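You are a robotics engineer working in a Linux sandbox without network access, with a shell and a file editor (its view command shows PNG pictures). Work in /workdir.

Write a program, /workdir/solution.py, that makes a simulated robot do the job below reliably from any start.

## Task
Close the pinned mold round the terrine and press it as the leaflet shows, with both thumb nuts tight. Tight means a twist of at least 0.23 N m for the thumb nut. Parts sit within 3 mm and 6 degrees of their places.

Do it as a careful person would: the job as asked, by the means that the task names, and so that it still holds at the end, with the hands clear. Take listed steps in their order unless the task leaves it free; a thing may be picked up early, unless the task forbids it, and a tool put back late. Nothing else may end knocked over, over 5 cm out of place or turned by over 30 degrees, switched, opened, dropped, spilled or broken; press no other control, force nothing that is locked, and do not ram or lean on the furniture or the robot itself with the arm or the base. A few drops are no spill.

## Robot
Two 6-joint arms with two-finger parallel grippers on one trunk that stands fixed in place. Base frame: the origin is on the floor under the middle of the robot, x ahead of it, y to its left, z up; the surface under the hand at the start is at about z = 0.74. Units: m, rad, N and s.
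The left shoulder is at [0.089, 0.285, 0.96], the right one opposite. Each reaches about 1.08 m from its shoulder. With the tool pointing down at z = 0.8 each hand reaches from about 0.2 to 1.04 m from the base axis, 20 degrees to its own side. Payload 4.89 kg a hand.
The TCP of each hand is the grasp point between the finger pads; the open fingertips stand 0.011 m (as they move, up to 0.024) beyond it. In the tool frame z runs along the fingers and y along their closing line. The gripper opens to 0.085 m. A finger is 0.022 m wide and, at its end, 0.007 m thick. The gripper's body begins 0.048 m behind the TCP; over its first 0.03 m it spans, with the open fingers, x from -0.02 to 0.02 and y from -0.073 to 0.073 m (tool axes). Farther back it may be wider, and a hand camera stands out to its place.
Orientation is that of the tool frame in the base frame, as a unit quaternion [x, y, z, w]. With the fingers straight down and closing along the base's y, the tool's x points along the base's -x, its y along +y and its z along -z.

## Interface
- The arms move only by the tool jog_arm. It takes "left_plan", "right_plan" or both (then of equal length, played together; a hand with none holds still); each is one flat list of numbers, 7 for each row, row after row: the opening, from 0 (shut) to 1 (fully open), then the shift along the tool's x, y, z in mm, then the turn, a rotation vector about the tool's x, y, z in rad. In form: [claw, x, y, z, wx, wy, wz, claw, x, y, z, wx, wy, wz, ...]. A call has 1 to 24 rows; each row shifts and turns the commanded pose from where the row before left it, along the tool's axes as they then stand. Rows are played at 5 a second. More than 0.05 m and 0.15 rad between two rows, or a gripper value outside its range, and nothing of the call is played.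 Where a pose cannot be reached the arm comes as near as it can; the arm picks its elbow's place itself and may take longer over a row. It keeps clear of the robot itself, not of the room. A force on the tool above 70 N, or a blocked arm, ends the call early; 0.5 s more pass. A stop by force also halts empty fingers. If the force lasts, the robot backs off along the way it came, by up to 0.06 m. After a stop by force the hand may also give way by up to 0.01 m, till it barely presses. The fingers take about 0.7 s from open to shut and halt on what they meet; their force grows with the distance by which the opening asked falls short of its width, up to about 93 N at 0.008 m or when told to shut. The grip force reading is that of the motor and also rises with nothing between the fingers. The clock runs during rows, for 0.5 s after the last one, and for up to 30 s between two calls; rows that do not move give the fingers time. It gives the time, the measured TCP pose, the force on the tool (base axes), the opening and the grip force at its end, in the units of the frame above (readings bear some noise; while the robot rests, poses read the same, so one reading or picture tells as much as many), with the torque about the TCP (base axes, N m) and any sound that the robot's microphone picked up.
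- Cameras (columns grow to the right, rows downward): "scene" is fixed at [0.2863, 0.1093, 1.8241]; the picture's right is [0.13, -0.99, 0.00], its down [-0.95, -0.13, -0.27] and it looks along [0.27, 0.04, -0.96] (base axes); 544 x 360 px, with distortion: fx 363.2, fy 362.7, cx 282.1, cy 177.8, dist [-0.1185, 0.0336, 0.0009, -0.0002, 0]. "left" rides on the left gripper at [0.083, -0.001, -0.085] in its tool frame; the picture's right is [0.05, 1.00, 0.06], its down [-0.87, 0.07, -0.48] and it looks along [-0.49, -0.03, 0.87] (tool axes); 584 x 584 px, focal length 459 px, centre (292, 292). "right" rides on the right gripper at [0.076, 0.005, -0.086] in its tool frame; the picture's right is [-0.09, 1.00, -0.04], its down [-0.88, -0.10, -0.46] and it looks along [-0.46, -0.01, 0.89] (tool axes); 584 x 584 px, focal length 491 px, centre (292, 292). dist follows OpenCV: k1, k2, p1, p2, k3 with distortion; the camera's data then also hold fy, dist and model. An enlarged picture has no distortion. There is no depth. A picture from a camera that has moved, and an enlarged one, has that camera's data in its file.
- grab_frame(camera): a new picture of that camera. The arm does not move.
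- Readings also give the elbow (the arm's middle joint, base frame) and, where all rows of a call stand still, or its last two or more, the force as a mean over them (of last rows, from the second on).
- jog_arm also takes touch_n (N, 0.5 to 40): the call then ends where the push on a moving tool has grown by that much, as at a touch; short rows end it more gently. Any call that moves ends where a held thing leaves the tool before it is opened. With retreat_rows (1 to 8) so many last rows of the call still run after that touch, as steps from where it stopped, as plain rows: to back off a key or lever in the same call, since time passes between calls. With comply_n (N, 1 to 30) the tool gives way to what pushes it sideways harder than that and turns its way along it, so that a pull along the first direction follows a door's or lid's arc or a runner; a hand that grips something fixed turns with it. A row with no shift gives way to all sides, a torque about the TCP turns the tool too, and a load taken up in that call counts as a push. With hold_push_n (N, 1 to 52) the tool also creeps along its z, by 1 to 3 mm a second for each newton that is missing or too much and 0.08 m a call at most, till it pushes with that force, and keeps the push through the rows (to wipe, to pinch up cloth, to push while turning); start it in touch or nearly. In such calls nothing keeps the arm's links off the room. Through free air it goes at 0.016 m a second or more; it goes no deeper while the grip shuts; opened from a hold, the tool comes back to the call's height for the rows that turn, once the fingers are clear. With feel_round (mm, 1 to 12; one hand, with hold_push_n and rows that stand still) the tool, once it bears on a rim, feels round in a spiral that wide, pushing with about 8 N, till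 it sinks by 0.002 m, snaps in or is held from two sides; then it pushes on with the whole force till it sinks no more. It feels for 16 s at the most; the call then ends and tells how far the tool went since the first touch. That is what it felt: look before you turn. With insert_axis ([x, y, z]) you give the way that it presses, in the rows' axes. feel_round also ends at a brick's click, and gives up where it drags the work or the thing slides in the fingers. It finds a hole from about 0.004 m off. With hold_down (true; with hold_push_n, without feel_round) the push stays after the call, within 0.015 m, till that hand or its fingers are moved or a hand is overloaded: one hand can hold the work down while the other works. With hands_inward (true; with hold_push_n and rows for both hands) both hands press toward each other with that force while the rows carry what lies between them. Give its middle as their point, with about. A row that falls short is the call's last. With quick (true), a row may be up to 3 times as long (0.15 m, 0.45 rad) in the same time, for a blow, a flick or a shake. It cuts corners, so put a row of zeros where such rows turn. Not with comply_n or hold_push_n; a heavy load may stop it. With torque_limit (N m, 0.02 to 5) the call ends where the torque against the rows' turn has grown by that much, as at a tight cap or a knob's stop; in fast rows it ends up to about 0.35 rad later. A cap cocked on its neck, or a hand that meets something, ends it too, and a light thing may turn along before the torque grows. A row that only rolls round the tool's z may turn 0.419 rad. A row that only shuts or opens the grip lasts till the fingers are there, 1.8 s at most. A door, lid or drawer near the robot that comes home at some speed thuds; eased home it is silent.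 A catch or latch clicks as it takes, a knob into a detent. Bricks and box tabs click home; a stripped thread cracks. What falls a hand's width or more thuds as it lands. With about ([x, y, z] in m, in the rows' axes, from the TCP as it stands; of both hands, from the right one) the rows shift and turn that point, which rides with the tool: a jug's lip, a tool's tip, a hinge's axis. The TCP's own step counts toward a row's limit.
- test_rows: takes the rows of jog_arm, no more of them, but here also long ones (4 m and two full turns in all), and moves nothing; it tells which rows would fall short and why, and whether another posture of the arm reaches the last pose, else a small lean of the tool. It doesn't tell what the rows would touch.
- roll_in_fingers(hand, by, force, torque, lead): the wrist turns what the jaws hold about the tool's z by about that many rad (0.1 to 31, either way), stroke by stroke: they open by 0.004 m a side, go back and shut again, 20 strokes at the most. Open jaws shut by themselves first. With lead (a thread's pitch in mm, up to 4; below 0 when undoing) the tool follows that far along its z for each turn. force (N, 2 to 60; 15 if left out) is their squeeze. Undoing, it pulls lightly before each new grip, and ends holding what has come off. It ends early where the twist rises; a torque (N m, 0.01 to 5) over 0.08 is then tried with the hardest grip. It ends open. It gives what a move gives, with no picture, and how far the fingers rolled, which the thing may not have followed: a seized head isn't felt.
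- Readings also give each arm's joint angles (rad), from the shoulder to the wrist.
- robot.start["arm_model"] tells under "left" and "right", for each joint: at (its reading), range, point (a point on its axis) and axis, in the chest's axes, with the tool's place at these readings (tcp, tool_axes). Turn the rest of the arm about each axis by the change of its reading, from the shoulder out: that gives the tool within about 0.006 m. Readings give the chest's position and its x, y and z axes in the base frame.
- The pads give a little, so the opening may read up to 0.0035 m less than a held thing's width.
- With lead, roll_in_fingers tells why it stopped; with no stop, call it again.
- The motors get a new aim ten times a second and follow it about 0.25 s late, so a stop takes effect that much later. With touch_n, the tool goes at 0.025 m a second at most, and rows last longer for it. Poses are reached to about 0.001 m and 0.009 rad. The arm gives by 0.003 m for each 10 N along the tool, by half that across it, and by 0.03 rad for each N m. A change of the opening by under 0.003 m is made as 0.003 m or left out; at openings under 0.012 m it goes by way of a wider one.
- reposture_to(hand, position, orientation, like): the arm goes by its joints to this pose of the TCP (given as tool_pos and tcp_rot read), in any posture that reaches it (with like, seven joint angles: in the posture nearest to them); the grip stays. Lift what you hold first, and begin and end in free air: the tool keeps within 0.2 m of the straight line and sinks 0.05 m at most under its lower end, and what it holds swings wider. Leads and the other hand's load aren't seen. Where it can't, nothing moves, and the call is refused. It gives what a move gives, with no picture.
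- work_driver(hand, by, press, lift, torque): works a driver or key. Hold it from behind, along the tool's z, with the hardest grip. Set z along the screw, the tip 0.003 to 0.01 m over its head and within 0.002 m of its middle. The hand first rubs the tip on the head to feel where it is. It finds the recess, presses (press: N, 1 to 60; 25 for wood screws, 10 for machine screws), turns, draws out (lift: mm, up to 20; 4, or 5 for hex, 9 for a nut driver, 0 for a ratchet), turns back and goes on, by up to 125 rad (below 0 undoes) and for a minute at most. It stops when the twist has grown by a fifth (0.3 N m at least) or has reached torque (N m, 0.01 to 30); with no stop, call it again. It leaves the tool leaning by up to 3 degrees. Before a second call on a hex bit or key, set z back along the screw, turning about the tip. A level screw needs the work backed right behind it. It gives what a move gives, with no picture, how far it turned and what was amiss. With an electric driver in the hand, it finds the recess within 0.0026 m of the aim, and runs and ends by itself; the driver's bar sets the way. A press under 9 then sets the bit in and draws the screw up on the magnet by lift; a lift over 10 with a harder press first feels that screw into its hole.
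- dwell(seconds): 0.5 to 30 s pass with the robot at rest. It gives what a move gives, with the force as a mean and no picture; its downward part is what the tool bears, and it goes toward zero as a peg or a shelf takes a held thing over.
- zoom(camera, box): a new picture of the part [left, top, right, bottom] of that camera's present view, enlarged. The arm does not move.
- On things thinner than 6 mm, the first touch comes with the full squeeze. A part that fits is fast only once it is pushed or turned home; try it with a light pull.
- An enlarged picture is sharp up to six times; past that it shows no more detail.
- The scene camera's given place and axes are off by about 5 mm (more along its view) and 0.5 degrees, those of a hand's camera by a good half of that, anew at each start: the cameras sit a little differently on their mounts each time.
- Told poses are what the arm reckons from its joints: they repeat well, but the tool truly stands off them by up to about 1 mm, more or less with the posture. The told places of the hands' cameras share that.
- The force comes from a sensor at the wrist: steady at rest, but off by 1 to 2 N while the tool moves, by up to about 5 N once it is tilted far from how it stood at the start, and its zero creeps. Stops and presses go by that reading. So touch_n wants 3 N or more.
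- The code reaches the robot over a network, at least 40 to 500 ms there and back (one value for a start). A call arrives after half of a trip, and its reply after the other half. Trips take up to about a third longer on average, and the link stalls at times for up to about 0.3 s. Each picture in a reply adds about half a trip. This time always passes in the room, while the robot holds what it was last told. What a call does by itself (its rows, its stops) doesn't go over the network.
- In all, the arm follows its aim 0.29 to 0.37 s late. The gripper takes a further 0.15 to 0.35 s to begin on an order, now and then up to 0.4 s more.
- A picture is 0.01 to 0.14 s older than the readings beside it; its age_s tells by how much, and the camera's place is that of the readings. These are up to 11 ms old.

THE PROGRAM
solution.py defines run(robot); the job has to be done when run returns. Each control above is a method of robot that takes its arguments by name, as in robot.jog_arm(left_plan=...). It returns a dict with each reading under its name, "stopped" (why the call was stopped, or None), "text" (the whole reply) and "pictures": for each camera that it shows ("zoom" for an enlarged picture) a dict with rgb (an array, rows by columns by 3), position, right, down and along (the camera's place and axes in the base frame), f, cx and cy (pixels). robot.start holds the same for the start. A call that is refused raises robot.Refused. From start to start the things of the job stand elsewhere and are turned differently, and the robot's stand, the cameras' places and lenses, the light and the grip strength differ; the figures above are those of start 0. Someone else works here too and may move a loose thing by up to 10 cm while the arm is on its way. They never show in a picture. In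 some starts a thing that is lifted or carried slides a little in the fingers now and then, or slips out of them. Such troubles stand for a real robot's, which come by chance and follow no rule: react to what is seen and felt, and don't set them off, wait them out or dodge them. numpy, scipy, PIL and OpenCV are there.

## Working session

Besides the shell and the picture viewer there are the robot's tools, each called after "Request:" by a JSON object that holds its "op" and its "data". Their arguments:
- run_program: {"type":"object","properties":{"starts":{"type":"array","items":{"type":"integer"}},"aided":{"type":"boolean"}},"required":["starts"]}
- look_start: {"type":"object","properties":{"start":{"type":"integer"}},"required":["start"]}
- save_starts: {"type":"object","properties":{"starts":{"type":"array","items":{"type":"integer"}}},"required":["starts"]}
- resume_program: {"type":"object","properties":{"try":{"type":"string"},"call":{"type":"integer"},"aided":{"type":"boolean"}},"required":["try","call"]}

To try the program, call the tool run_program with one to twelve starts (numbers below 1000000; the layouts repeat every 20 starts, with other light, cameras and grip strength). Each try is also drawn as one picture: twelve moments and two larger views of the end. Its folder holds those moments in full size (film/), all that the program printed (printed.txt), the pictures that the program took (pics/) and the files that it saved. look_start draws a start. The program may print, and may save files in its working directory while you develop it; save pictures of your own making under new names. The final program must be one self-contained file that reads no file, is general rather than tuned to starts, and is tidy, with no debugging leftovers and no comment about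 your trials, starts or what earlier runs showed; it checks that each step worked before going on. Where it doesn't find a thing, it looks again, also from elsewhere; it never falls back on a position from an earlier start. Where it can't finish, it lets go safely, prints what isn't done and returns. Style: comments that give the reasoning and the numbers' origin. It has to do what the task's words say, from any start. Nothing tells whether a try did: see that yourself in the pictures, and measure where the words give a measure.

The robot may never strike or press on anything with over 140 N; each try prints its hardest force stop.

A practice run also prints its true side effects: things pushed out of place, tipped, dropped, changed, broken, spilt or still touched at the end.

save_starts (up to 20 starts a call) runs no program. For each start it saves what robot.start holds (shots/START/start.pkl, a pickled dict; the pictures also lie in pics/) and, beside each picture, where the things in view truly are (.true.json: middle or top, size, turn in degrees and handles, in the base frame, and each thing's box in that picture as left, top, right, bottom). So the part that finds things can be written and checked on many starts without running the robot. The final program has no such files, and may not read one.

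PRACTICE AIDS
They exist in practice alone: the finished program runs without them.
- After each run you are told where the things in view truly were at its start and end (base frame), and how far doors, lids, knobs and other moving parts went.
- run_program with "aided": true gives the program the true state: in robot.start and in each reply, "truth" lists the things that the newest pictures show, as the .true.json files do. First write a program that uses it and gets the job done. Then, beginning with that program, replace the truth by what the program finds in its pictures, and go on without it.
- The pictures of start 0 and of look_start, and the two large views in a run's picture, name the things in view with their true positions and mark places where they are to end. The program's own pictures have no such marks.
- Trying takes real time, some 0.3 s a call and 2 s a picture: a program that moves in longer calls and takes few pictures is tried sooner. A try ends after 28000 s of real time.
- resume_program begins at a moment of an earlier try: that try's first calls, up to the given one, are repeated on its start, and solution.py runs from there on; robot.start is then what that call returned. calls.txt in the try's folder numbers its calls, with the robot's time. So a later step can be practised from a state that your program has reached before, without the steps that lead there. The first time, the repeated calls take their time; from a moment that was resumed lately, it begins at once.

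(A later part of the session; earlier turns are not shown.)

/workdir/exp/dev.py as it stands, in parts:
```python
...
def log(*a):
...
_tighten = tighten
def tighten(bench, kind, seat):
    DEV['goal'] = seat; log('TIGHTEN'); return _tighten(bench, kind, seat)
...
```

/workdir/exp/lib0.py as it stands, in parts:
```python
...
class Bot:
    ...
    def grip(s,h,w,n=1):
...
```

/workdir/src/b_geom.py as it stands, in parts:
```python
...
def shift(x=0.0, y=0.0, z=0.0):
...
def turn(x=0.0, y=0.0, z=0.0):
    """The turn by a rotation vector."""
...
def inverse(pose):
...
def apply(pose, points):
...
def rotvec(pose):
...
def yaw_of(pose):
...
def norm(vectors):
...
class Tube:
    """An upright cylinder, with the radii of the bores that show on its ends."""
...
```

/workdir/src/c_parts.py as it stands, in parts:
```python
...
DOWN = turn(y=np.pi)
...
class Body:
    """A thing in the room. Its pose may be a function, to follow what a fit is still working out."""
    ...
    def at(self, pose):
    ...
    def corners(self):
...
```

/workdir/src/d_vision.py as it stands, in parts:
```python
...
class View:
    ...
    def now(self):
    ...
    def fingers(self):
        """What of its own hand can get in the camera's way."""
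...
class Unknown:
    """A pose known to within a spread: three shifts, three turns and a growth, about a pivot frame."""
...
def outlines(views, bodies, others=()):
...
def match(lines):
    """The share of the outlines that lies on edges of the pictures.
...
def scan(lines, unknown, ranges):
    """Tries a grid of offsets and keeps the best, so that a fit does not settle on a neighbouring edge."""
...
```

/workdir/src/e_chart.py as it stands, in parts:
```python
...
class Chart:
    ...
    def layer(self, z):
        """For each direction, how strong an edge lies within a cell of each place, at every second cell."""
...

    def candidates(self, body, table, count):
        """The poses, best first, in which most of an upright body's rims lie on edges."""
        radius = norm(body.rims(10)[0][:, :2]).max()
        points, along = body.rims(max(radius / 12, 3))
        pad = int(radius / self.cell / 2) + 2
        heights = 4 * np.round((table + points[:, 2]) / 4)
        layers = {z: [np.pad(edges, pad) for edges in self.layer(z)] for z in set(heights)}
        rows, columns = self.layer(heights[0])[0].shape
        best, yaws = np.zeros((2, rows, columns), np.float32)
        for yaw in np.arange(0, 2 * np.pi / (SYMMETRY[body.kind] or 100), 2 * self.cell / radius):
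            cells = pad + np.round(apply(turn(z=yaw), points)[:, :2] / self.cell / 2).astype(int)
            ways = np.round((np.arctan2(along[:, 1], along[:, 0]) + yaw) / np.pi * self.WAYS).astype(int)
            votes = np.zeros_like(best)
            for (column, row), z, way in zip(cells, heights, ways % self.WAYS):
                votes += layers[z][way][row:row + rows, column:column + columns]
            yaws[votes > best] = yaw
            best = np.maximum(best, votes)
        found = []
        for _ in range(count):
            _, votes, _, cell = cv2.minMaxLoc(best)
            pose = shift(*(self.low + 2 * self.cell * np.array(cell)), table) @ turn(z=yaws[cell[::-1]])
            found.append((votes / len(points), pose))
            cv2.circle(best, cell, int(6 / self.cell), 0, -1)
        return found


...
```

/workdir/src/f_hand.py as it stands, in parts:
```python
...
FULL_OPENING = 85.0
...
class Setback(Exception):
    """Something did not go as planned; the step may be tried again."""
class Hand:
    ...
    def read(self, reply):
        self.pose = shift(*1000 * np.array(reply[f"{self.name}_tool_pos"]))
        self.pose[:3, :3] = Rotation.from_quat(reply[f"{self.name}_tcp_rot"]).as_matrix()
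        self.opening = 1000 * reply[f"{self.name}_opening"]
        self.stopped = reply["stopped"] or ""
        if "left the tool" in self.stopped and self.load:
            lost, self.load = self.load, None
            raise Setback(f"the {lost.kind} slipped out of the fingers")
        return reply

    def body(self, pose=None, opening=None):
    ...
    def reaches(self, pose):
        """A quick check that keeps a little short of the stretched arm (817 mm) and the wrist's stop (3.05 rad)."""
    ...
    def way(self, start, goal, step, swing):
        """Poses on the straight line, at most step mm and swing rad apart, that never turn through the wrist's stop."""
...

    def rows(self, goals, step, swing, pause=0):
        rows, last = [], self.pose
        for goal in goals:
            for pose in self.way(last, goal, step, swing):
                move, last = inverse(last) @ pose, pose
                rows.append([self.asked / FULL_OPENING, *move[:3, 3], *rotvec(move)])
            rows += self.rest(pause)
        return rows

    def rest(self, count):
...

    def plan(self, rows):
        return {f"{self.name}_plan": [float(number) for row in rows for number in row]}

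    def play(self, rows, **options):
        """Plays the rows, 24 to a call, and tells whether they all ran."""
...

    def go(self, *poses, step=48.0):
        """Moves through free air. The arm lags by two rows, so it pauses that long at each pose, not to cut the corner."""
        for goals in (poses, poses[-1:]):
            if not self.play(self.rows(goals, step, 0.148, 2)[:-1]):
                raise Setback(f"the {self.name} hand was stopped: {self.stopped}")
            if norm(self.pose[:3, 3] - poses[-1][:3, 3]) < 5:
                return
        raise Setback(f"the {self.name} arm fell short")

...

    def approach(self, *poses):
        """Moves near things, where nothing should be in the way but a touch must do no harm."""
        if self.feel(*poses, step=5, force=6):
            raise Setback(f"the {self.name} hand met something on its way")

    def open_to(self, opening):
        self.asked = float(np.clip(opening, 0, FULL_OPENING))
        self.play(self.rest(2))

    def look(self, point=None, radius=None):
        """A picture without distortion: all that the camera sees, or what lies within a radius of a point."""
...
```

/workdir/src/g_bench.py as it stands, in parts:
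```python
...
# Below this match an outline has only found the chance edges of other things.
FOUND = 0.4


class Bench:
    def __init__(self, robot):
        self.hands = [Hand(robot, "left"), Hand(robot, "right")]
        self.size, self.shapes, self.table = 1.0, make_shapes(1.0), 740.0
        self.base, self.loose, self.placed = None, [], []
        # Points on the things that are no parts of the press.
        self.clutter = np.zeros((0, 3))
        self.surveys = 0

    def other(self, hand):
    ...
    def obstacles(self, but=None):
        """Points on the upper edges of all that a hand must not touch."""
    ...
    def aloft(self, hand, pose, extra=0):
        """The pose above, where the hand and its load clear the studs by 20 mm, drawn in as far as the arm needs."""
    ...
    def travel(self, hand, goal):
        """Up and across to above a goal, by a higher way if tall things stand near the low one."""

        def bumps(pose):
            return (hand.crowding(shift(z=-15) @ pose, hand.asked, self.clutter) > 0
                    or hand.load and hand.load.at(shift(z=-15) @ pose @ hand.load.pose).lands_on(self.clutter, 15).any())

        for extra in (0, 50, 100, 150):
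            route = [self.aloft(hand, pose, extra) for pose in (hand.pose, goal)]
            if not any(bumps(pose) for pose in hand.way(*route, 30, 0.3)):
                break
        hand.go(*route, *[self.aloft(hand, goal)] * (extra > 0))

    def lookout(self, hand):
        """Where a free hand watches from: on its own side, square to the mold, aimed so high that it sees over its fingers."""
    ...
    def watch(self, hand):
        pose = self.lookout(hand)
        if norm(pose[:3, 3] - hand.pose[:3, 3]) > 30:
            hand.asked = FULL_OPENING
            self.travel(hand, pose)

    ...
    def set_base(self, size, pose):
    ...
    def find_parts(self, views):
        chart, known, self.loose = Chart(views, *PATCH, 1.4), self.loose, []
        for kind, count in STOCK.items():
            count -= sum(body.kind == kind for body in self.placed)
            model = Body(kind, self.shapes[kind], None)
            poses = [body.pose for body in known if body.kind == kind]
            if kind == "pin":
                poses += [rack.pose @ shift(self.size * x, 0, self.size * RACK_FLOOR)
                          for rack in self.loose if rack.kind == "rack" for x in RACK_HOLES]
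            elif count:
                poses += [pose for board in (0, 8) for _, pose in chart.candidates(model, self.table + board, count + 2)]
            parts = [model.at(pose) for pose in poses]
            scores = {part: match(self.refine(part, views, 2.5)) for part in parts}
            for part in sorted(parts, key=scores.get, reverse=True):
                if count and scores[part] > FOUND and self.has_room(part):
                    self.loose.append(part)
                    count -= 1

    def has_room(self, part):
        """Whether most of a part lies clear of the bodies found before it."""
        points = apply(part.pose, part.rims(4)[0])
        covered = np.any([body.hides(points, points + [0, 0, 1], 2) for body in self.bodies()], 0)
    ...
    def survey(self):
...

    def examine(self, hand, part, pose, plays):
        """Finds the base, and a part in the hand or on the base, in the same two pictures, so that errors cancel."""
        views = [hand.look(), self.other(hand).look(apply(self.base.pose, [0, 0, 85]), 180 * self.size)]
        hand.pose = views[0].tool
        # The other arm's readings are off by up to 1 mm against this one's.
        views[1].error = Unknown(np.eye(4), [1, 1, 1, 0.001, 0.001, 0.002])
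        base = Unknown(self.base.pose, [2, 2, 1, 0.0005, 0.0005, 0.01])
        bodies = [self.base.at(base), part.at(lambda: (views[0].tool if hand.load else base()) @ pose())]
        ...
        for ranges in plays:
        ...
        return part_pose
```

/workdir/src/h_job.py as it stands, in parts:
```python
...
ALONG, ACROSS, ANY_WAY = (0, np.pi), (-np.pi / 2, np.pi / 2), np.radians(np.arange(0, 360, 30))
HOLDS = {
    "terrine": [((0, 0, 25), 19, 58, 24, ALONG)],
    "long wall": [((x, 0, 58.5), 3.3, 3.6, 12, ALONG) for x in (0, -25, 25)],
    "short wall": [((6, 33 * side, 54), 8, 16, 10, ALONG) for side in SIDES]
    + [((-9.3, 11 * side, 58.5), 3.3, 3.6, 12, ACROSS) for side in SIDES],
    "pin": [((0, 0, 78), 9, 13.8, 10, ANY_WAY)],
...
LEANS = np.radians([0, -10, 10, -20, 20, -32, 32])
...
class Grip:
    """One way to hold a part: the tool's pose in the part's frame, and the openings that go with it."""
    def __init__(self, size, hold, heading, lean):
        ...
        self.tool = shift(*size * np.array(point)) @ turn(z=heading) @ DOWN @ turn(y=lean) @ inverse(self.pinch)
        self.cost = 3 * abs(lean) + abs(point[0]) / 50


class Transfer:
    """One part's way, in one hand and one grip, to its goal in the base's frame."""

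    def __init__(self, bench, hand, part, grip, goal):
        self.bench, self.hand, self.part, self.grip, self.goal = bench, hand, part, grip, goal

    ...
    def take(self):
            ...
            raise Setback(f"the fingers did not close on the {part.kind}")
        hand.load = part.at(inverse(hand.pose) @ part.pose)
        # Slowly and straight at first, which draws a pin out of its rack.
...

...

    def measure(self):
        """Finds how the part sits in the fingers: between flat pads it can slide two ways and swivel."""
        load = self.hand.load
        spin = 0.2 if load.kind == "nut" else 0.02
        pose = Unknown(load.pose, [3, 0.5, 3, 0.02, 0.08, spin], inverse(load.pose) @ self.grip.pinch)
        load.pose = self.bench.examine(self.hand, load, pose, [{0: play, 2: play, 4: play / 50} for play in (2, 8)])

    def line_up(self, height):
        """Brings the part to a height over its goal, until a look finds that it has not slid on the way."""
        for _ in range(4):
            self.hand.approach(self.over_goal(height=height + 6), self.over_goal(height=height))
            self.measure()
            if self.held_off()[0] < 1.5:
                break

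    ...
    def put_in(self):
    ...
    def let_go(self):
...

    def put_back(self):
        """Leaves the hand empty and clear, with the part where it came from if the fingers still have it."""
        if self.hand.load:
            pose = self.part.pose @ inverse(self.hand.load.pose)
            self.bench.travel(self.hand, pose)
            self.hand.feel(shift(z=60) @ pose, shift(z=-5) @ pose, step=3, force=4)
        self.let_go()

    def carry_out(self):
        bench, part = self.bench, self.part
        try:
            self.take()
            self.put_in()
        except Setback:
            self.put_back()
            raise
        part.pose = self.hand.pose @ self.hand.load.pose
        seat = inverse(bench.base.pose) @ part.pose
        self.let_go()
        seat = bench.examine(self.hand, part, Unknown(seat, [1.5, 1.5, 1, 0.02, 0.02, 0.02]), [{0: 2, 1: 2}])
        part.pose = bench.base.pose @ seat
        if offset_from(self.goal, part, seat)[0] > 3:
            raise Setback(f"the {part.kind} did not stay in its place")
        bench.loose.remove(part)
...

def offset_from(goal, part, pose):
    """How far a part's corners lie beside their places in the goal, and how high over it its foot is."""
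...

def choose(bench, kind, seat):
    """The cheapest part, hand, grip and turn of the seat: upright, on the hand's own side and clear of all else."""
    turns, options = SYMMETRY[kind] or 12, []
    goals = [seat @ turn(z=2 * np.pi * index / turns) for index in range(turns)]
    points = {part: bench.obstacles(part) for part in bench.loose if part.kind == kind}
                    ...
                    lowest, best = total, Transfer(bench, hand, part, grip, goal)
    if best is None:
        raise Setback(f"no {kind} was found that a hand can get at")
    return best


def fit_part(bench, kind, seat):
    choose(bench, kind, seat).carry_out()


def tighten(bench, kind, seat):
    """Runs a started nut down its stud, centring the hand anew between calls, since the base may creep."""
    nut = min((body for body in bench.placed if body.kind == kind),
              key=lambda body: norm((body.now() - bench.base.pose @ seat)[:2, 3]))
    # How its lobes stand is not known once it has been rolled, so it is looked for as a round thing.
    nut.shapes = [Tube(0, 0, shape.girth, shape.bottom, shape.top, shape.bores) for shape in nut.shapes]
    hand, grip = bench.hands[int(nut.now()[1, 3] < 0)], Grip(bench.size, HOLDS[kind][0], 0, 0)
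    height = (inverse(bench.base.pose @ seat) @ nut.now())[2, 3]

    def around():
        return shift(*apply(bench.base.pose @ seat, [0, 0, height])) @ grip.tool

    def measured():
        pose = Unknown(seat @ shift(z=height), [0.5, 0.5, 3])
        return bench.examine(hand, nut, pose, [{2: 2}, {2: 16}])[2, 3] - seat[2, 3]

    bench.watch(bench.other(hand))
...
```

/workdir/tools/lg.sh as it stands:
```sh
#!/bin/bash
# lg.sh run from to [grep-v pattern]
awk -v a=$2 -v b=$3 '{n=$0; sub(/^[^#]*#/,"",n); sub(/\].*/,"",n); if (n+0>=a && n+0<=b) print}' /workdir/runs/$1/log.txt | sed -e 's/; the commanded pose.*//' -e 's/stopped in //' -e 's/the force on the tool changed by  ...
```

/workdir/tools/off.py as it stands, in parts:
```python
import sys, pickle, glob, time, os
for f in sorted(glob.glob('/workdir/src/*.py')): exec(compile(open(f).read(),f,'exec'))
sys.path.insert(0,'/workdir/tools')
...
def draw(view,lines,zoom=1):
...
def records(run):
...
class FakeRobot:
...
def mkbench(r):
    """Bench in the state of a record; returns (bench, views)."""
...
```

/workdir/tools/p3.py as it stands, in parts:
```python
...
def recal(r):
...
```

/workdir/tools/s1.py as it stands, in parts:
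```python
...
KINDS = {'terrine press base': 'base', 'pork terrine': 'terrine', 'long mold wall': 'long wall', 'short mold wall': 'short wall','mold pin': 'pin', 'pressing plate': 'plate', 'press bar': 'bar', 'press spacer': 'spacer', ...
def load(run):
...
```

View /workdir/v/a.png

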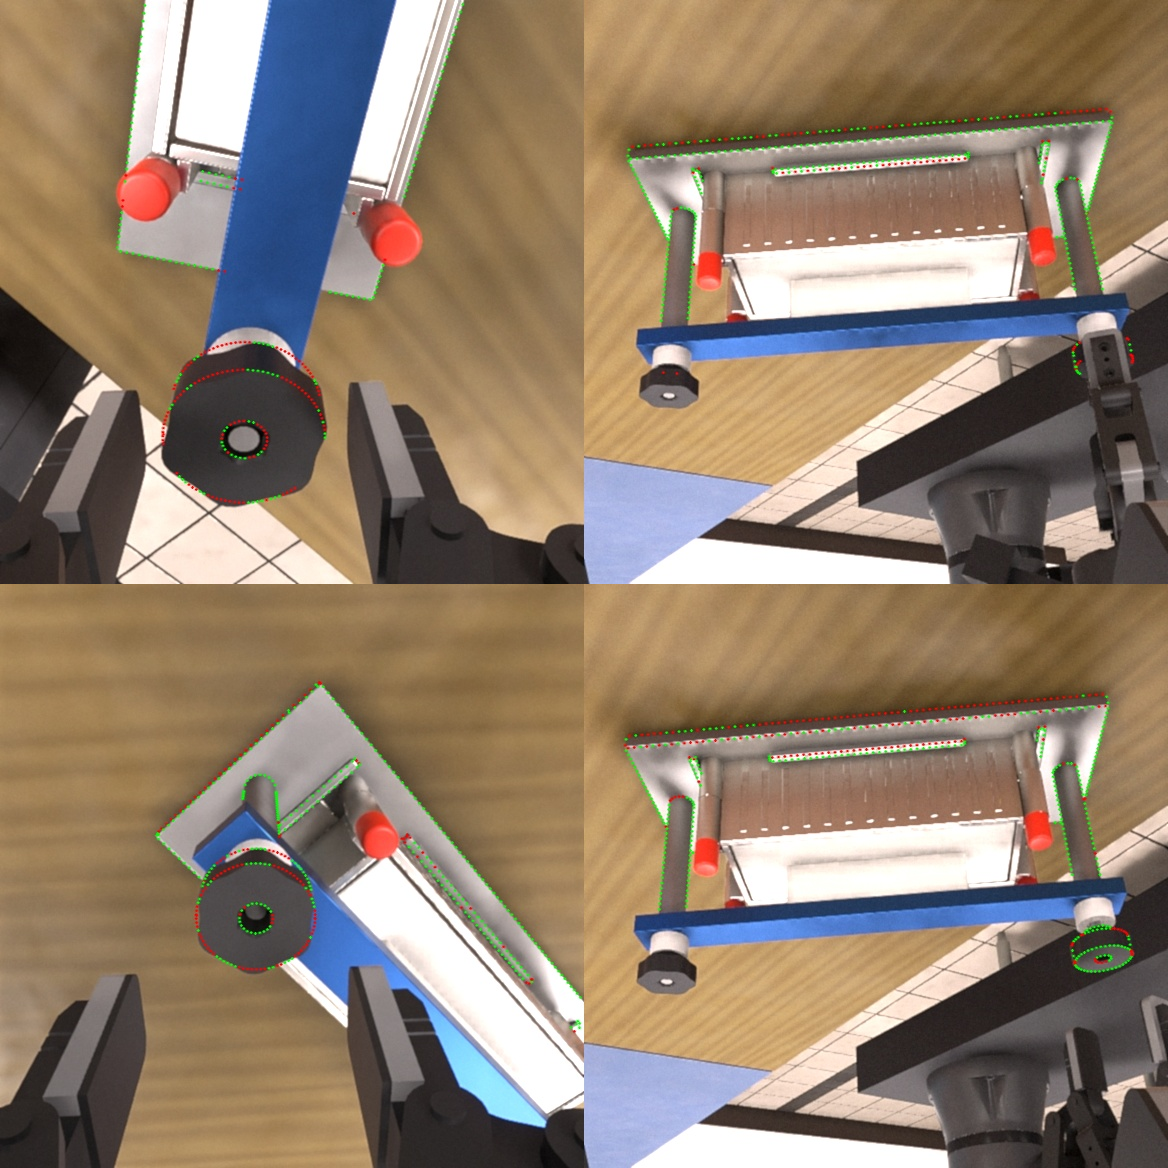

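```bash
cd /workdir && cat tools/truth.py; ls data shots/0 shots/0/pics; cat > tools/reach.py <<'EOF'
__name__='x'
exec(open('/workdir/tools/s1.py').read())
TR={}
for d in sorted(glob.glob('/workdir/runs/00[789]_start*')):
    n=int(d.split('start')[1]); L=pickle.load(open(d+'/log.pkl','rb')); T={}
    def walk(o):
        if isinstance(o,dict):
            if 'centre' in o and 'name' in o: T[(o['name'],round(o['centre'][0],2),round(o['centre'][1],2))]=o
            else:
                for v in o.values(): walk(v)
        elif isinstance(o,(list,tuple)):
            for v in o: walk(v)
    walk(L); TR[n]=list(T.values())
pickle.dump(TR,open('/workdir/data/truths.pkl','wb'))
B=Bench(FakeRobot())
for n,T in TR.items():
    out=[]
    for t in T:
        c=1000*np.array(t['centre'])
        if t['name'] in KINDS:
            d=min(norm(c[:2]-h.shoulder[:2]) for h in B.hands)
            if d>860 or d<400: out.append(f"{KINDS[t['name']]}{c[:2].round().astype(int)}{d:.0f}")
    b=[t for t in T if 'base' in t['name']][0]
    print(n,len(T),'base',(1000*np.array(b['centre'][:2])).round(),round(b['yaw']),' '.join(out))
print({t['name'] for T in TR.values() for t in T}); print(B.hands[0].shoulder)
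EOF
python3 tools/reach.py
```

```text
import json, numpy as np
def load_truth(i):
    out=[]
    for c in ('scene','left','right'):
        for t in json.load(open(f'/workdir/shots/{i}/pics/000_{c}.true.json'))['things']:
            if not any(o['name']==t['name'] and o['centre']==t['centre'] for o in out): out.append(t)
    return out
data:
20.pkl
21.pkl
22.pkl
23.pkl
24.pkl
25.pkl
26.pkl
27.pkl
28.pkl
29.pkl
30.pkl
31.pkl
32.pkl
33.pkl
34.pkl
35.pkl
36.pkl
37.pkl
38.pkl
39.pkl

shots/0:
pics
start.pkl

shots/0/pics:
000_left.json
000_left.png
000_left.true.json
000_right.json
000_right.png
000_right.true.json
000_scene.json
000_scene.png
000_scene.true.json
20 16 base [470. 104.] -139 spacer[ 949 -171]923
21 16 base [447. -17.] 177 
22 16 base [493. -95.] -104 short wall[993  97]987 pin[901 -92]903 pin[ 881 -124]873
23 16 base [ 509. -118.] 177 
24 16 base [457.  57.] -152 
25 16 base [460. -40.] 90 terrine[ 421 -412]361 long wall[419 310]375
26 16 base [559. -58.] -87 
27 16 base [478.  60.] 169 short wall[401 244]384
28 16 base [482. -21.] -28 terrine[ 394 -312]351
29 16 base [439.  -3.] -160 terrine[ 432 -289]394 short wall[360 314]318 nut[367 170]396
30 16 base [510.  -1.] -3 pin[846 -42]872 plate[ 433 -306]390
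31 16 base [571.  22.] -99 
32 16 base [704. -34.] -95 short wall[927 334]871 pin[885  60]900 pin[871  19]905 pin[862 -22]895 pin[849 -62]866
33 16 base [538. -89.] 60 pin[875 -15]910 pin[877 -55]895 pin[878 -95]880 pin[ 878 -135]866
34 16 base [506. -41.] -172 pin[816  -2]864
35 16 base [454.  43.] 45 
36 16 base [471.  54.] -9 spacer[854 -36]882
37 16 base [585. -82.] 142 pin[872 -72]883 pin[ 864 -111]861 spacer[ 973 -423]913 nut[923 168]899
38 16 base [ 570. -124.] 74 nut[ 867 -107]865
39 16 base [505. -66.] 67 nut[ 941 -276]892
{'press spacer', 'pressing plate', 'pork terrine', 'press bar', 'thumb nut', 'long mold wall', 'short mold wall', 'mold pin', 'terrine press base'}
[ 60.2 420.  960. ]
```

```bash
cd /workdir && cp -r src /tmp/src_014 && python3 - <<'EOF'
def sub(p,old,new):
    s=open(p).read(); assert s.count(old)==1,(p,old,s.count(old)); open(p,'w').write(s.replace(old,new))
def between(p,a,b,new):
    s=open(p).read(); i=s.index(a); j=s.index(b,i) if b else len(s); open(p,'w').write(s[:i]+new+s[j:])
H='src/f_hand.py'
sub(H,'''        if "left the tool" in self.stopped and self.load:
''','''        # The thinnest part, a wall, keeps the fingers over 3 mm apart.
        if self.load and self.opening < 1.5:
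''')
between(H,'    def rows(self','    def plan(self','''    def rows(self, goals, step, swing):
        rows, last = [], self.pose
        for goal in goals:
            for pose in self.way(last, goal, step, swing):
                move, last = inverse(last) @ pose, pose
                rows.append([self.asked / FULL_OPENING, *move[:3, 3], *rotvec(move)])
        return rows

''')
between(H,'    def go(self','    def approach(self','''    def move(self, goals, step, swing, **options):
        """Tells whether the whole way ran. A light grip is at times reported as lost, so the next look decides that."""
        for _ in range(8):
            if self.play(self.rows(goals, step, swing), **options) or "left the tool" not in self.stopped:
                break
            goals = goals[-1:]
        return not self.stopped

    def go(self, pose, step=48.0):
        """Moves through free air."""
        for _ in range(3):
            if not self.move([pose], step, 0.148):
                raise Setback(f"the {self.name} hand was stopped: {self.stopped}")
            if norm(self.pose[:3, 3] - pose[:3, 3]) < 5:
                return
        raise Setback(f"the {self.name} arm fell short")

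    def feel(self, *poses, step, force):
        """Moves until the push has grown by a force, and tells whether it did."""
        return not self.move(poses, step, 0.04, touch_n=force)

''')
sub(H,'''        self.play(self.rest(2))
''','''        for _ in range(4):
            if self.play([[self.asked / FULL_OPENING, 0, 0, 0, 0, 0, 0]] * 2):
                break
''')
V='src/d_vision.py'
open(V,'a').write('''

def search(views, bodies, others, unknowns, scans, spins=(0,)):
    """Fits the first body and its unknown after each of ever wider scans, keeps the best fit and gives its match."""
    starts, results = [unknown.offset for unknown in unknowns], []
    for (rank, ranges), spin in itertools.product(enumerate(scans), spins):
        for unknown, start in zip(unknowns, starts):
            unknown.offset = start.copy()
        unknowns[0].offset[5] += spin
        scan(outlines(views, bodies[:1], bodies[1:] + others), unknowns[0], ranges)
        lines = outlines(views, bodies, others)
        fit(lines, unknowns)
        # A wider scan has more chance edges to pick from, so it has to do clearly better.
        score = match([line for line in lines if line.body is bodies[0]]) - 0.03 * rank
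        results.append((score, [unknown.offset for unknown in unknowns]))
    score, offsets = max(results, key=lambda result: result[0])
    for unknown, offset in zip(unknowns, offsets):
        unknown.offset = offset
    return score
''')
G='src/g_bench.py'
sub(G,'''        hand.go(*route, *[self.aloft(hand, goal)] * (extra > 0))
''','''        for pose in [*route, self.aloft(hand, goal)]:
            if np.abs(apply(pose - hand.pose, 100 * np.eye(3))).max() > 3:
                hand.go(pose)
''')
sub(G,'''        pose = self.lookout(hand)
        if norm''','''        # The watching arm's readings are off by up to 1 mm against those of the working one.
        pose, self.discord = self.lookout(hand), Unknown(np.eye(4), DISCORD)
        if norm''')
sub(G,'''FOUND = 0.4
''','''FOUND = 0.4
DISCORD = np.array([1, 1, 1, 0.001, 0.001, 0.002])
''')
sub(G,"        self.surveys = 0\n","        self.surveys, self.discord = 0, None\n")
sub(G,'''        # Points on the things that are no parts of the press.
        self.clutter = np.zeros((0, 3))
''','''        # Points on the things that are no parts of the press, on flat things' edges, and where parts have stood.
        self.clutter, self.marks, self.stands = np.zeros((0, 3)), None, []
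''')
sub(G,'''                    count -= 1

''','''                    count -= 1
        self.marks = np.vstack([chart.marks(4 * np.round(self.table / 4) + board) for board in (0, 8)])
        self.stands = self.stands or [body.now()[:2, 3] for body in self.bodies()]

''')
between(G,'    def examine(self',None,'''    def bare_places(self, part):
        """The roomiest places in easy reach. Halfway between two things there is surely table."""
        places = [shift(*(first + second) / 2, self.table) for first, second in itertools.combinations(self.stands, 2)]
        places = [place for place in places if any(hand.reaches(place @ shift(80) @ DOWN) for hand in self.hands)]
        middles, radius = np.array(places)[:, :2, 3], norm(part.corners()[:, :2]).max()
        room = np.minimum(KDTree(self.obstacles(part)[:, :2]).query(middles)[0] - 30, KDTree(self.marks).query(middles)[0])
        return [places[index] for index in np.argsort(-room)[:3] if room[index] > radius]

    def examine(self, hand, part, pose, scans, spins=(0,)):
        """Finds the base, and a part in the hand or on the base, in the same two pictures, so that errors cancel."""
        views = [hand.look(), self.other(hand).look(apply(self.base.pose, [0, 0, 85]), 180 * self.size)]
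        hand.pose, views[1].error = views[0].tool, self.discord
        level = shift(*self.base.pose[:2, 3], self.table) @ turn(z=yaw_of(self.base.pose))
        base = Unknown(level, [2, 2, 0.7, 0.0007, 0.0007, 0.02])
        bodies = [part.at(lambda: (views[0].tool if hand.load else base()) @ pose()), self.base.at(base)]
        others = [body for body in self.placed if body is not part] + [hand.body()]
        scans_of_base = [{0: play, 1: play, 5: play / 150} for play in (2, 12)]
        if search(views, bodies[1:], others + bodies[:1], [base, self.discord], scans_of_base) < FOUND:
            raise Setback("the base is not where it was")
        if search(views, bodies, others, [pose, base, self.discord], scans, spins) < 0.75 * FOUND:
            raise Setback(f"the {part.kind} is not where it should be")
        # While the watching arm rests, its error changes little.
        self.base.pose, self.discord = base(), Unknown(self.discord(), 0.3 * DISCORD)
        return pose()
''')
sub('src/e_chart.py','''    def candidates(self''','''    def marks(self, z):
        """The places of the clear edges in a plane."""
        return self.low + 2 * self.cell * np.argwhere(np.max(self.layer(z), 0) > 0.4)[:, ::-1]

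    def candidates(self''')
J='src/h_job.py'
sub(J,'"terrine": [((0, 0, 25), 19, 58, 24, ALONG)]','"terrine": [((0, 0, 31), 16, 58, 24, ALONG)]')
sub(J,'''abs(point[0]) / 50

''','''abs(point[0]) / 50

    def squared(self, held):
        """The nearest pose in the hand that flat pads allow: the part can only slide two ways and swivel."""
        off = inverse(self.pinch) @ held @ self.tool @ self.pinch
        return self.pinch @ shift(off[0, 3], 0, off[2, 3]) @ turn(y=rotvec(off)[1]) @ inverse(self.tool @ self.pinch)

''')
sub(J,"part.at(inverse(hand.pose) @ part.pose)","part.at(grip.squared(inverse(hand.pose) @ part.pose))")
between(J,'    def measure(self','    def line_up','''    def measure(self):
        """Finds how the part sits in the fingers."""
        load, held = self.hand.load, self.grip.squared(self.hand.load.pose)
        spin = 0.1 if load.kind == "nut" else 0.01
        pose = Unknown(held, [3, 0.4, 3, 0.01, 0.08, spin], inverse(held) @ self.grip.pinch)
        load.pose = self.bench.examine(self.hand, load, pose, [{0: play, 2: play, 4: play / 50} for play in (2, 8)])

''')
between(J,'    def put_back(self','    def carry_out','''    def put_back(self):
        """Leaves the hand empty and clear, with the part in its place on the table if the fingers still have it."""
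        try:
            if self.hand.load:
                pose = self.part.pose @ inverse(self.hand.load.pose)
                self.bench.travel(self.hand, pose)
                if not self.hand.feel(shift(z=60) @ pose, shift(z=12) @ pose, step=4, force=5):
                    self.hand.feel(shift(z=-12) @ pose, step=1, force=3.5)
        finally:
            self.let_go()

    def set_aside(self):
        try:
            self.take()
            self.part.pose = self.bench.base.pose @ self.goal
        finally:
            self.put_back()

''')
sub(J,'''        seat = bench.examine(self.hand, part, Unknown(seat, [1.5, 1.5, 1, 0.02, 0.02, 0.02]), [{0: 2, 1: 2}])
        part.pose = bench.base.pose @ seat
        if offset_from(self.goal, part, seat)[0] > 3:
''','''        # The terrine lies flat once it is let go, and has to leave room for the walls, 3 mm from its sides.
        flat = part.kind == "terrine"
        guess = Unknown(self.goal, [3, 3, 0.3, 0, 0, 0.05]) if flat else Unknown(seat, [1.5, 1.5, 1, 0.02, 0.02, 0.02])
        seat = bench.examine(self.hand, part, guess, [{0: play, 1: play, 5: play / 150} for play in (2, 6)])
        part.pose = bench.base.pose @ seat
        if offset_from(self.goal, part, seat)[0] > (2.2 if flat else 3):
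''')
sub(J,'''def choose(bench, kind, seat):
    """The cheapest part, hand, grip and turn of the seat: upright, on the hand's own side and clear of all else."""''','''def choose(bench, kind, seats):
    """The cheapest part, hand, grip and turn of a seat: upright, on the hand's own side and clear of all else."""''')
sub(J,"for index in range(turns)]","for seat in seats for index in range(turns)]")
between(J,'    if best is None:','def tighten','''    return best


def fit_part(bench, kind, seat):
    transfer = choose(bench, kind, [seat])
    if transfer is None:
        # No grip suits both the part's place and its seat, so it is first set down where it can be taken better.
        bench.survey()
        places = bench.bare_places(Body(kind, bench.shapes[kind], None))
        detour = choose(bench, kind, [inverse(bench.base.pose) @ place @ turn(z=yaw) for place in places for yaw in ANY_WAY[::3]])
        if detour:
            detour.set_aside()
            transfer = choose(bench, kind, [seat])
    if transfer is None:
        raise Setback(f"no {kind} was found that a hand can get at")
    transfer.carry_out()


''')
sub(J,'''    # How its lobes stand is not known once it has been rolled, so it is looked for as a round thing.
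    nut.shapes = [Tube(0, 0, shape.girth, shape.bottom, shape.top, shape.bores) for shape in nut.shapes]
''','')
sub(J,'''        pose = Unknown(seat @ shift(z=height), [0.5, 0.5, 3])
        return bench.examine(hand, nut, pose, [{2: 2}, {2: 16}])[2, 3] - seat[2, 3]
''','''        pose = Unknown(seat @ shift(z=height), [0.5, 0.5, 3, 0, 0, 1])
        return bench.examine(hand, nut, pose, [{2: 2}, {2: 16}], np.radians(range(-30, 30, 10)))[2, 3] - seat[2, 3]
''')
EOF
cat > tools/ed.py <<'EOF'
def sub(p,old,new):
    s=open(p).read(); assert s.count(old)==1,(p,old,s.count(old)); open(p,'w').write(s.replace(old,new))
def between(p,a,b,new):
    s=open(p).read(); i=s.index(a); j=s.index(b,i) if b else len(s); open(p,'w').write(s[:i]+new+s[j:])
A,GE,P,V,C,H,G,J=['/workdir/src/'+n+'.py' for n in 'a_head b_geom c_parts d_vision e_chart f_hand g_bench h_job'.split()]
D='/workdir/exp/dev.py'
EOF
cat > tools/rp.py <<'EOF'
"""Replays the examine records of runs with the present source."""
__name__='x'
exec(open('/workdir/tools/p3.py').read())
def p6(T): return f"{T[:3, 3].round(1)} {(rotvec(T) * 1000).round(0).astype(int)}".replace('  ',' ').replace('  ',' ')
_search=search; SC=[]
def search(*a,**k):
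    s=_search(*a,**k); SC.append(round(s,2)); return s
_fit=fit; LAST={}
def fit(lines,*a,**k): LAST['lines']=lines; return _fit(lines,*a,**k)
def replay(run,want=lambda r:True,recalib=True):
    R=records(run); C=recal([x for x in R if x['tag']=='cal'][0])[0] if recalib else None; disc=None; basep=None
    for r in R:
        if r['tag'][0] in 'rs': disc=None
        if r['tag'][0] not in 'mi' or not want(r): continue
        B,views=mkbench(r); kind=r['tag'][1:]
        if C:
            for h,c in zip(B.hands,C.hands): h.mount=c.mount
            B.set_base(C.size,r['before'][0]); B.table=C.table
        B.base.pose=r['before'][0]
        hand=views[0].hand; hand.look=lambda *a:views[0]; B.other(hand).look=lambda *a:views[1]; hand.opening=views[0].opening
        B.discord=disc or Unknown(np.eye(4),DISCORD); part=Body(kind,B.shapes[kind],r['before'][1]); SC.clear()
        B.placed=[b for b in B.placed if not(b.kind==kind and norm(b.pose[:2,3]-(B.base.pose@r['goal'])[:2,3])<10)]
        try:
            if r['tag'][0]=='m':
                gs=[Grip(B.size,h,hd,l) for h in HOLDS[kind] for hd in h[-1] for l in LEANS]
                g=min(gs,key=lambda g:norm(rotvec(part.pose@g.tool))*50+norm((part.pose@g.tool)[:3,3]))
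                hand.load=part; T=Transfer(B,hand,part,g,r['goal']); T.measure()
                out='nom '+p6(inverse(g.pinch)@part.pose@g.tool@g.pinch); off=inverse(B.base.pose@r['goal'])@hand.pose@part.pose; old=inverse(r['base']@r['goal'])@hand.pose@r['after']
            else:
                T=Transfer(B,hand,part,None,r['goal']); seat=T.inspect(r['before'][1]) if r['spread'][3] or kind!='nut' else B.examine(hand,part,Unknown(r['before'][1],[.5,.5,3,0,0,1]),[{2:2},{2:16}],np.radians(range(-30,30,10)))
                out=''; off=inverse(r['goal'])@seat; old=inverse(r['goal'])@r['after']
            print(run[-2:],r['n'],r['tag'],out,'off',p6(off),'vs old',(off[:3,3]-old[:3,3]).round(1),SC)
        except Setback as e: print(run[-2:],r['n'],r['tag'],'SETBACK',e,SC)
        disc=B.discord
        if os.environ.get('DRAW'): cv2.imwrite(f'/workdir/v/r{r["n"]}.png',np.hstack([draw(v,LAST['lines'],1.5) for v in views]))
if sys.argv[0].endswith('rp.py'):
    import re
    for run in sys.argv[2:]: replay(run,lambda r:re.search(sys.argv[1],f"{r['tag']}#{r['n']}"),run<'015')
EOF
python3 - <<'EOF'
exec(open('/workdir/tools/ed.py').read())
between(J,'    def carry_out(self','def offset_from','''    def inspect(self, seat):
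        """Where the part stays once it is let go. The terrine lies flat, and has to leave room for the walls, 3 mm away."""
        flat = self.part.kind == "terrine"
        guess = Unknown(self.goal, [3, 3, 0.3, 0, 0, 0.05]) if flat else Unknown(seat, [1.5, 1.5, 1, 0.02, 0.02, 0.02])
        seat = self.bench.examine(self.hand, self.part, guess, [{0: play, 1: play, 5: play / 150} for play in (2, 6)])
        if offset_from(self.goal, self.part, seat)[0] > (2.2 if flat else 3):
            raise Setback(f"the {self.part.kind} did not stay in its place")
        return seat

    def carry_out(self):
        bench, part = self.bench, self.part
        try:
            self.take()
            self.put_in()
        except Setback:
            self.put_back()
            raise
        part.pose = self.hand.pose @ self.hand.load.pose
        self.let_go()
        seat = self.inspect(inverse(bench.base.pose) @ part.pose)
        bench.loose.remove(part)
        bench.placed.append(part.at(lambda: bench.base.pose @ seat))


''')
EOF
python3 tools/rp.py . 014_start25 | cut -c1-170
```

```text
25 80 mterrine nom [ -0.1 -0.2 -11.5] [ -4 -89 -2] off [ -1.7 -0.4 147.9] [-11 88 3] vs old [-1.  -1.   3.9] [0.71, 0.65]
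25 84 mterrine nom [ -0.1 -0.5 -10.9] [ -2 -81 3] off [-0.3 -1.1 9.1] [-16 25 -4] vs old [-0.2 -0.5  2.1] [0.69, 0.73]
25 89 iterrine  off [-0.8 -0.6 0.3] [0 0 5] vs old [-0.1 -0.3  2. ] [0.71, 0.79]
25 100 mlong wall nom [-0. 0.4 -1.1] [11 5 -4] off [ 0.9 1.3 147.5] [3 0 3] vs old [-0.7 -0.3  0.2] [0.73, 0.76]
25 104 mlong wall nom [-0.3 -0.1 -0.8] [ 2 13 -2] off [ 1.5 -0.3 11.5] [-5 -8 0] vs old [ 0.3 -0.3 -0.1] [0.74, 0.68]
25 110 ilong wall  off [-0.5 0.2 0.1] [9 1 0] vs old [ 0.2  0.1 -0.1] [0.74, 0.69]
25 120 mlong wall nom [ 0.2 -0. -1.4] [ 5 1 -3] off [ 0.3 0.7 148.4] [ 2 -1 1] vs old [-0.7 -0.4  0.4] [0.72, 0.71]
25 124 mlong wall nom [ 0.1 0.3 -2.1] [ 7 -4 -4] off [-0.6 -1.3 10.7] [-5 4 2] vs old [-0.6 -0.4  0.7] [0.72, 0.73]
25 130 ilong wall  off [-0.5 0.3 -0.3] [ 3 0 -5] vs old [ 0.  -0.   0.1] [0.71, 0.67]
25 142 mshort wall nom [ 0.2 -0.1 -1.1] [ 1 -5 -2] off [ 0.5 0. 147.1] [ 5 -8 0] vs old [ 0.1 -0.1  0.2] [0.71, 0.62]
25 145 mshort wall nom [ 0.1 -0. -0.8] [-1 -7 -1] off [-0.7 -0. 68.7] [-2 2 -9] vs old [ 0.  -0.1 -0.1] [0.71, 0.61]
25 152 ishort wall  off [ 1.1 0.5 -0.5] [ 2 -9 -7] vs old [-0. -0. -0.] [0.73, 0.58]
25 162 mshort wall nom [0.2 0.1 0.2] [ 3 0 -1] off [ -0.4 -1. 146. ] [-2 -3 -5] vs old [-0.   0.1 -0. ] [0.73, 0.65]
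25 165 mshort wall nom [0.2 0.1 0.4] [ 5 -2 0] off [ 0.2 0. 66.9] [-4 1 -2] vs old [-0.   0.1  0. ] [0.71, 0.65]
25 172 ishort wall  off [ 0.4 0.2 -0.1] [ 0 -5 -12] vs old [ 0.6 -0.1  0.2] [0.73, 0.47]
25 182 mpin nom [ 1.4 -0. -2.1] [-2 -5 0] off [ 1.2 -1.2 153.4] [ 0 -2 -8] vs old [-0.   0.3 -0.1] [0.74, 0.68]
25 185 mpin nom [ 1.2 0. -2. ] [ 2 -8 0] off [-0.5 0.5 70.2] [12 4 -8] vs old [-0.1  0.  -0.1] [0.72, 0.63]
25 191 ipin  off [-0. -0.8 -0.2] [-6 -2 0] vs old [ 0.  0. -0.] [0.74, 0.82]
25 201 mpin nom [ 0.4 -0.1 -1.2] [10 14 0] off [ 1.3 1.2 153.1] [ 8 -8 0] vs old [-0.1 -0.2 -0.3] [0.72, 0.74]
25 204 mpin nom [-0.2 -0.1 -0.1] [ 7 16 0] off [-0.7 -1. 69.4] [-9 1 0] vs old [ 0.1 -0.2 -0.8] [0.71, 0.73]
25 210 ipin  off [-1.2 0. -0.3] [ 0 2 -2] vs old [-0. -0. -0.] [0.71, 0.74]
25 221 mpin nom [0.1 0. 1.2] [8 1 0] off [ -1.3 0.6 150.6] [-6 1 2] vs old [ 0.1 -0.3 -2.4] [0.69, 0.63]
25 224 mpin nom [ 1.5 0.1 -0.8] [ 7 -24 0] off [ 0.5 -0.6 70.6] [ 7 -28 2] vs old [ 0.  -0.1  0.1] [0.66, 0.63]
25 227 mpin nom [ 1.1 0.1 -0.3] [ 6 -21 0] off [ 0.3 1. 70. ] [8 9 1] vs old [ 0. -0. -0.] [0.66, 0.63]
25 233 ipin  off [ 1.1 0.5 -0.1] [5 0 0] vs old [ 0.1  0.  -0.2] [0.67, 0.74]
25 243 mpin nom [ 1.4 0.1 -0.8] [ 4 -35 0] off [ 1.7 2.2 153.6] [ 18 -27 -2] vs old [-0.  -0.3  0.4] [0.7, 0.74]
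25 246 mpin nom [0.6 0. 0.9] [ 5 -84 0] off [ 4.5 1.5 69.6] [ 21 -49 -1] vs old [ 4.8  2.5 -0.5] [0.68, 0.62]
25 252 ipin  off [-0.4 -0. -0.8] [3 4 0] vs old [ 0. -0. -0.] [0.7, 0.83]
25 262 mplate nom [0.4 0.1 1.5] [ 0 -1 2] off [ 1. 1.1 94.6] [ 8 2 -3] vs old [ 0.   0.6 -1.1] [0.65, 0.74]
25 265 mplate nom [0.5 0.1 1.5] [ 1 -4 2] off [-0.6 -0.4 29.3] [-17 3 5] vs old [ 1.1 -0.2  0.4] [0.67, 0.78]
25 268 mplate nom [0.5 0.1 1.6] [ 1 -2 2] off [-0.4 0.3 29.8] [ 6 3 -3] vs old [ 0.  -0.  -0.2] [0.69, 0.78]
25 274 iplate  off [-0.2 0.1 -0.9] [-2 -7 2] vs old [-0.  -0.1 -0.2] [0.68, 0.79]
25 285 mbar nom [0.7 0.1 1.4] [-11 0 2] off [ 0.1 1.3 61.7] [14 3 -3] vs old [-1.4  1.6 -1.2] [0.67, 0.85]
25 288 mbar nom [0.8 0.1 1.3] [-11 0 2] off [-0.8 1.2 42.7] [-1 -4 -2] vs old [-2.7  2.  -1.8] [0.67, 0.85]
25 291 mbar nom [0.1 0.1 1.3] [-10 0 2] off [-2.6 1.8 41.8] [-10 6 6] vs old [-3.5  2.7 -2.7] [0.66, 0.85]
25 296 mbar nom [-0.1 0. 1.4] [-10 -1 2] off [-3.9 2.7 41. ] [-10 4 6] vs old [-4.   3.3 -3.2] [0.67, 0.84]
25 301 mbar nom [-0.4 0. 1.3] [-8 -2 2] off [-3.7 3.3 40.5] [-3 4 6] vs old [-4.5  3.9 -3.6] [0.67, 0.84]
25 306 mbar nom [-0.7 0. 1.2] [-3 -3 2] off [-4.5 3.5 40.5] [-8 2 6] vs old [-4.3  4.1 -3.7] [0.67, 0.83]
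25 311 mbar nom [-0.8 0. 1.3] [-4 -3 2] off [-4.5 4.2 39.8] [-15 3 6] vs old [-4.5  4.2 -3.7] [0.67, 0.84]
25 316 mbar nom [-0.6 0. 1.2] [-4 -4 2] off [-5.2 4.2 39.9] [-10 0 6] vs old [-4.5  4.3 -3.8] [0.68, 0.84]
25 321 mbar nom [-0.4 0. 1.3] [-10 -3 2] off [-4.5 4. 39.9] [-3 9 6] vs old [-5.1  4.4 -4. ] [0.67, 0.81]
25 326 mbar nom [-0.4 0. 1.3] [-10 -4 2] off [-5.8 4.2 39.4] [ 5 8 14] vs old [-6.4  5.  -4.5] [0.67, 0.83]
25 331 mbar nom [-0.6 0. 1.3] [-10 -6 2] off [-6.5 4.9 39.2] [6 8 5] vs old [-6.2  5.3 -4.9] [0.67, 0.82]
25 336 mbar nom [-0.5 0. 1.2] [-10 -8 2] off [-6.4 5.1 39.1] [-3 8 15] vs old [-6.6  5.3 -4.7] [0.68, 0.82]
25 538 mbar nom [1.5 0.1 3.5] [-11 -3 1] off [-0.1 -0.8 60.1] [ 9 -1 -8] vs old [ 0.2  0.5 -0.5] [0.68, 0.85]
25 541 mbar nom [1.6 0.1 3.6] [-12 -3 0] off [ 0. 0.6 42.9] [-7 -9 -8] vs old [-0.2 -0.2 -0.1] [0.68, 0.85]
25 544 mbar nom [1.5 0.1 3.6] [-12 -3 1] off [ 0. -0.1 43.4] [-21 1 8] vs old [-0.2 -0.2 -0.1] [0.67, 0.86]
25 550 mbar nom [1.3 0.1 3.6] [-12 -3 1] off [-0.6 -1.1 43.7] [-21 1 7] vs old [-0.2 -0.3 -0.1] [0.67, 0.85]
25 553 mbar nom [1.7 0.1 3.6] [-12 -3 1] off [-0.1 -0.1 43.1] [-20 1 -1] vs old [-0.2 -0.2 -0.1] [0.68, 0.85]
25 559 mbar nom [1.6 0.1 3.4] [-14 -52 2] off [ 0.5 -0.2 43.9] [-27 -47 -2] vs old [-0.2 -0.2 -0. ] [0.68, 0.85]
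25 565 ibar  off [0.6 1.1 0.3] [28 1 0] vs old [-0.  -0.   0.1] [0.67, 0.83]
25 577 mspacer nom [ 0.2 -0.1 -2.4] [-1 14 0] off [-0.9 1.3 53.3] [15 -5 -2] vs old [-0.1 -0.  -0. ] [0.7, 0.7]
25 580 mspacer nom [ 0.2 -0.1 -2.5] [-1 11 0] off [-0.3 0.5 31.8] [ 0 0 -2] vs old [0. 0. 0.] [0.7, 0.64]
25 586 ispacer  off [0.3 0.3 0.2] [10 4 7] vs old [ 0.   0.  -0.1] [0.7, 0.79]
25 598 mspacer nom [-0.2 0.1 1.6] [ -1 -16 0] off [-0.5 -0.2 50.2] [11 12 -3] vs old [ 0.2 -0.1  0.1] [0.66, 0.63]
25 601 mspacer nom [-0.1 0.1 1.6] [ -1 -16 0] off [ 0.5 -0.2 31.6] [ 0 -2 -3] vs old [ 0.1 -0.   0.2] [0.66, 0.6]
25 607 ispacer  off [-0.4 0.1 -0.1] [-1 2 -2] vs old [ 0.1 -0.   0. ] [0.65, 0.77]
25 618 mnut nom [0.6 0.1 1.3] [ 3 -4 -9] off [-1.7 0.7 37.9] [-1 -4 7] vs old [-0.2 -0.   0.1] [0.65, 0.74]
25 621 mnut nom [0.5 0.1 1.4] [ 2 -4 -5] off [ 0.1 -0.3 21. ] [2 7 3] vs old [-0.2 -0.   0. ] [0.65, 0.72]
25 631 inut  off [-0.3 0.1 7.6] [ 2 0 2362] vs old [-0.1  0.  -0.2] [0.67, 0.83]
25 643 mnut nom [0.1 0.1 1.1] [ 0 -5 -6] off [-0.5 -0.6 34.5] [4 1 4] vs old [ 0.  -0.3  0. ] [0.68, 0.77]
25 646 mnut nom [-0.1 0.1 1.4] [ 0 -7 -5] off [ 0. -0.1 20.3] [5 2 3] vs old [ 0.  -0.2  0.1] [0.66, 0.78]
25 656 inut  off [-0.4 -0.4 7.3] [ 3 3 2361] vs old [-0.1 -0.2  0.1] [0.65, 0.83]
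25 661 inut  off [-0.1 -0.1 7.3] [ 0 0 -782] vs old [-0.1 -0.1 -0.1] [0.72, 0.79]
25 666 inut  off [ 0. -0. 3.6] [ 0 0 275] vs old [0.4 0.1 0.9] [0.71, 0.7]
25 674 inut  off [ 0.1 -0. -0.2] [ 0 0 271] vs old [ 0.3  0.1 -0.3] [0.7, 0.73]
25 682 inut  off [ 0.1 -0.2 -0.9] [ 0 0 237] vs old [-0.1 -0.5  0. ] [0.7, 0.68]
25 687 inut  off [ 0.2 -0.3 7.2] [ 0 0 270] vs old [ 0.3  0.1 -0.1] [0.66, 0.8]
25 692 inut  off [ 0.2 -0.2 4.2] [ 0 0 75] vs old [ 0.1 -0.3  0.4] [0.66, 0.79]
25 699 inut  off [ 0.2 -0.2 0.7] [ 0 0 -75] vs old [ 0.4 -0.   0.2] [0.67, 0.77]
25 706 inut  off [ 0.1 0.1 -0.5] [ 0 0 -588] vs old [0.3 0.6 0.3] [0.69, 0.66]
```

```bash
cd /workdir && DRAW=1 python3 tools/rp.py 'mpin#24[36]' 014_start25 | cut -c1-170; tools/lg.sh 014_start25 541 565 "measure" | cut -c1-150
```

```text
25 243 mpin nom [ 1.4 0.1 -0.8] [ 4 -35 0] off [ 1.7 2.2 153.6] [ 18 -27 -2] vs old [-0.  -0.3  0.4] [0.7, 0.74]
25 246 mpin nom [0.6 0. 0.9] [ 5 -84 0] off [ 4.5 1.5 69.6] [ 21 -49 -1] vs old [ 4.8  2.5 -0.5] [0.68, 0.62]
[#542] feel r [460 -39 905] err [-0.6 -0 0.3] [-1 -2 7] F [-0.7 0.1 -1 ] w 22.7 
[#545] feel r [460 -39 896] err [-0.5 0.1 -0.1] [-0 -0 -5] F [-0.4 0.2 -1.2] w 22.7 
[#546] feel r [460 -39 876] err [0.3 0.2 20.3] [-0 -0 -2] F [-1 0.1 1.7] w 22.7 TOUCH
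[#546] lowered (0, 0) [0.63 15.27]
[#547] go r [460 -39 904] err [-0.2 -0.3 -0.1] [0 -0 -3] F [-0.7 0.1 -1.4] w 22.7 
[#548] feel r [461 -40 905] err [0.9 -0.6 0.3] [-0 -0 6] F [-0.6 0.1 -1.4] w 22.7 
[#551] feel r [460 -39 904] err [-0.4 0.4 -0.4] [-2 2 -5] F [-0.1 0.5 -1.2] w 22.7 
[#554] feel r [460 -39 895] err [-0.4 -0 -0.3] [-1 1 -5] F [-0.6 0.2 -1.2] w 22.7 
[#555] feel r [460 -39 869] err [0.2 -0.4 13.1] [14 3 -5] F [-0.7 0.2 1.9] w 22.7 TOUCH
[#555] lowered (0, 0) [0.8 8.13]
[#556] go r [460 -39 904] err [-0.3 0.4 -0.6] [-6 -0 8] F [-0.3 0 -1.6] w 22.7 
[#557] feel r [460 -39 905] err [-0.2 0.4 0.3] [-3 -6 -5] F [-0.4 0.3 -1.4] w 22.7 
[#560] feel r [460 -38 895] err [0.8 -0.4 -0 ] [0 2 2] F [-0.7 0.3 -1.5] w 22.7 
[#561] feel r [459 -37 861] err [0 0.7 5.3] [0 2 -1] F [0.7 0.2 0 ] w 22.7 TOUCH
[#561] lowered (0, 0.8) [1.19 0.33]
[#562] open_to 30.0 -> 30.4 F [-0.1 0.7 0.8]
[#563] go r [458 -37 922] err [-0.1 0.2 0.5] [-0 -0 0] F [-0.3 0.1 0.4] w 30.4 
[#565] INSPECT bar dbase [1.1 -0.2 0.2] [0 -0 -0] dpart [-0.1 0.3 -0.1] [24 0 0] OFF [0.6 1.1 0.2] [26 0 -1] ba113:0.91 ba116:0.93 ba428:0.61 ba266:0.
[#565] CHOOSE spacer [834 230 735] left lean 0 at [0 0 26] goal [122 0 109]
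```

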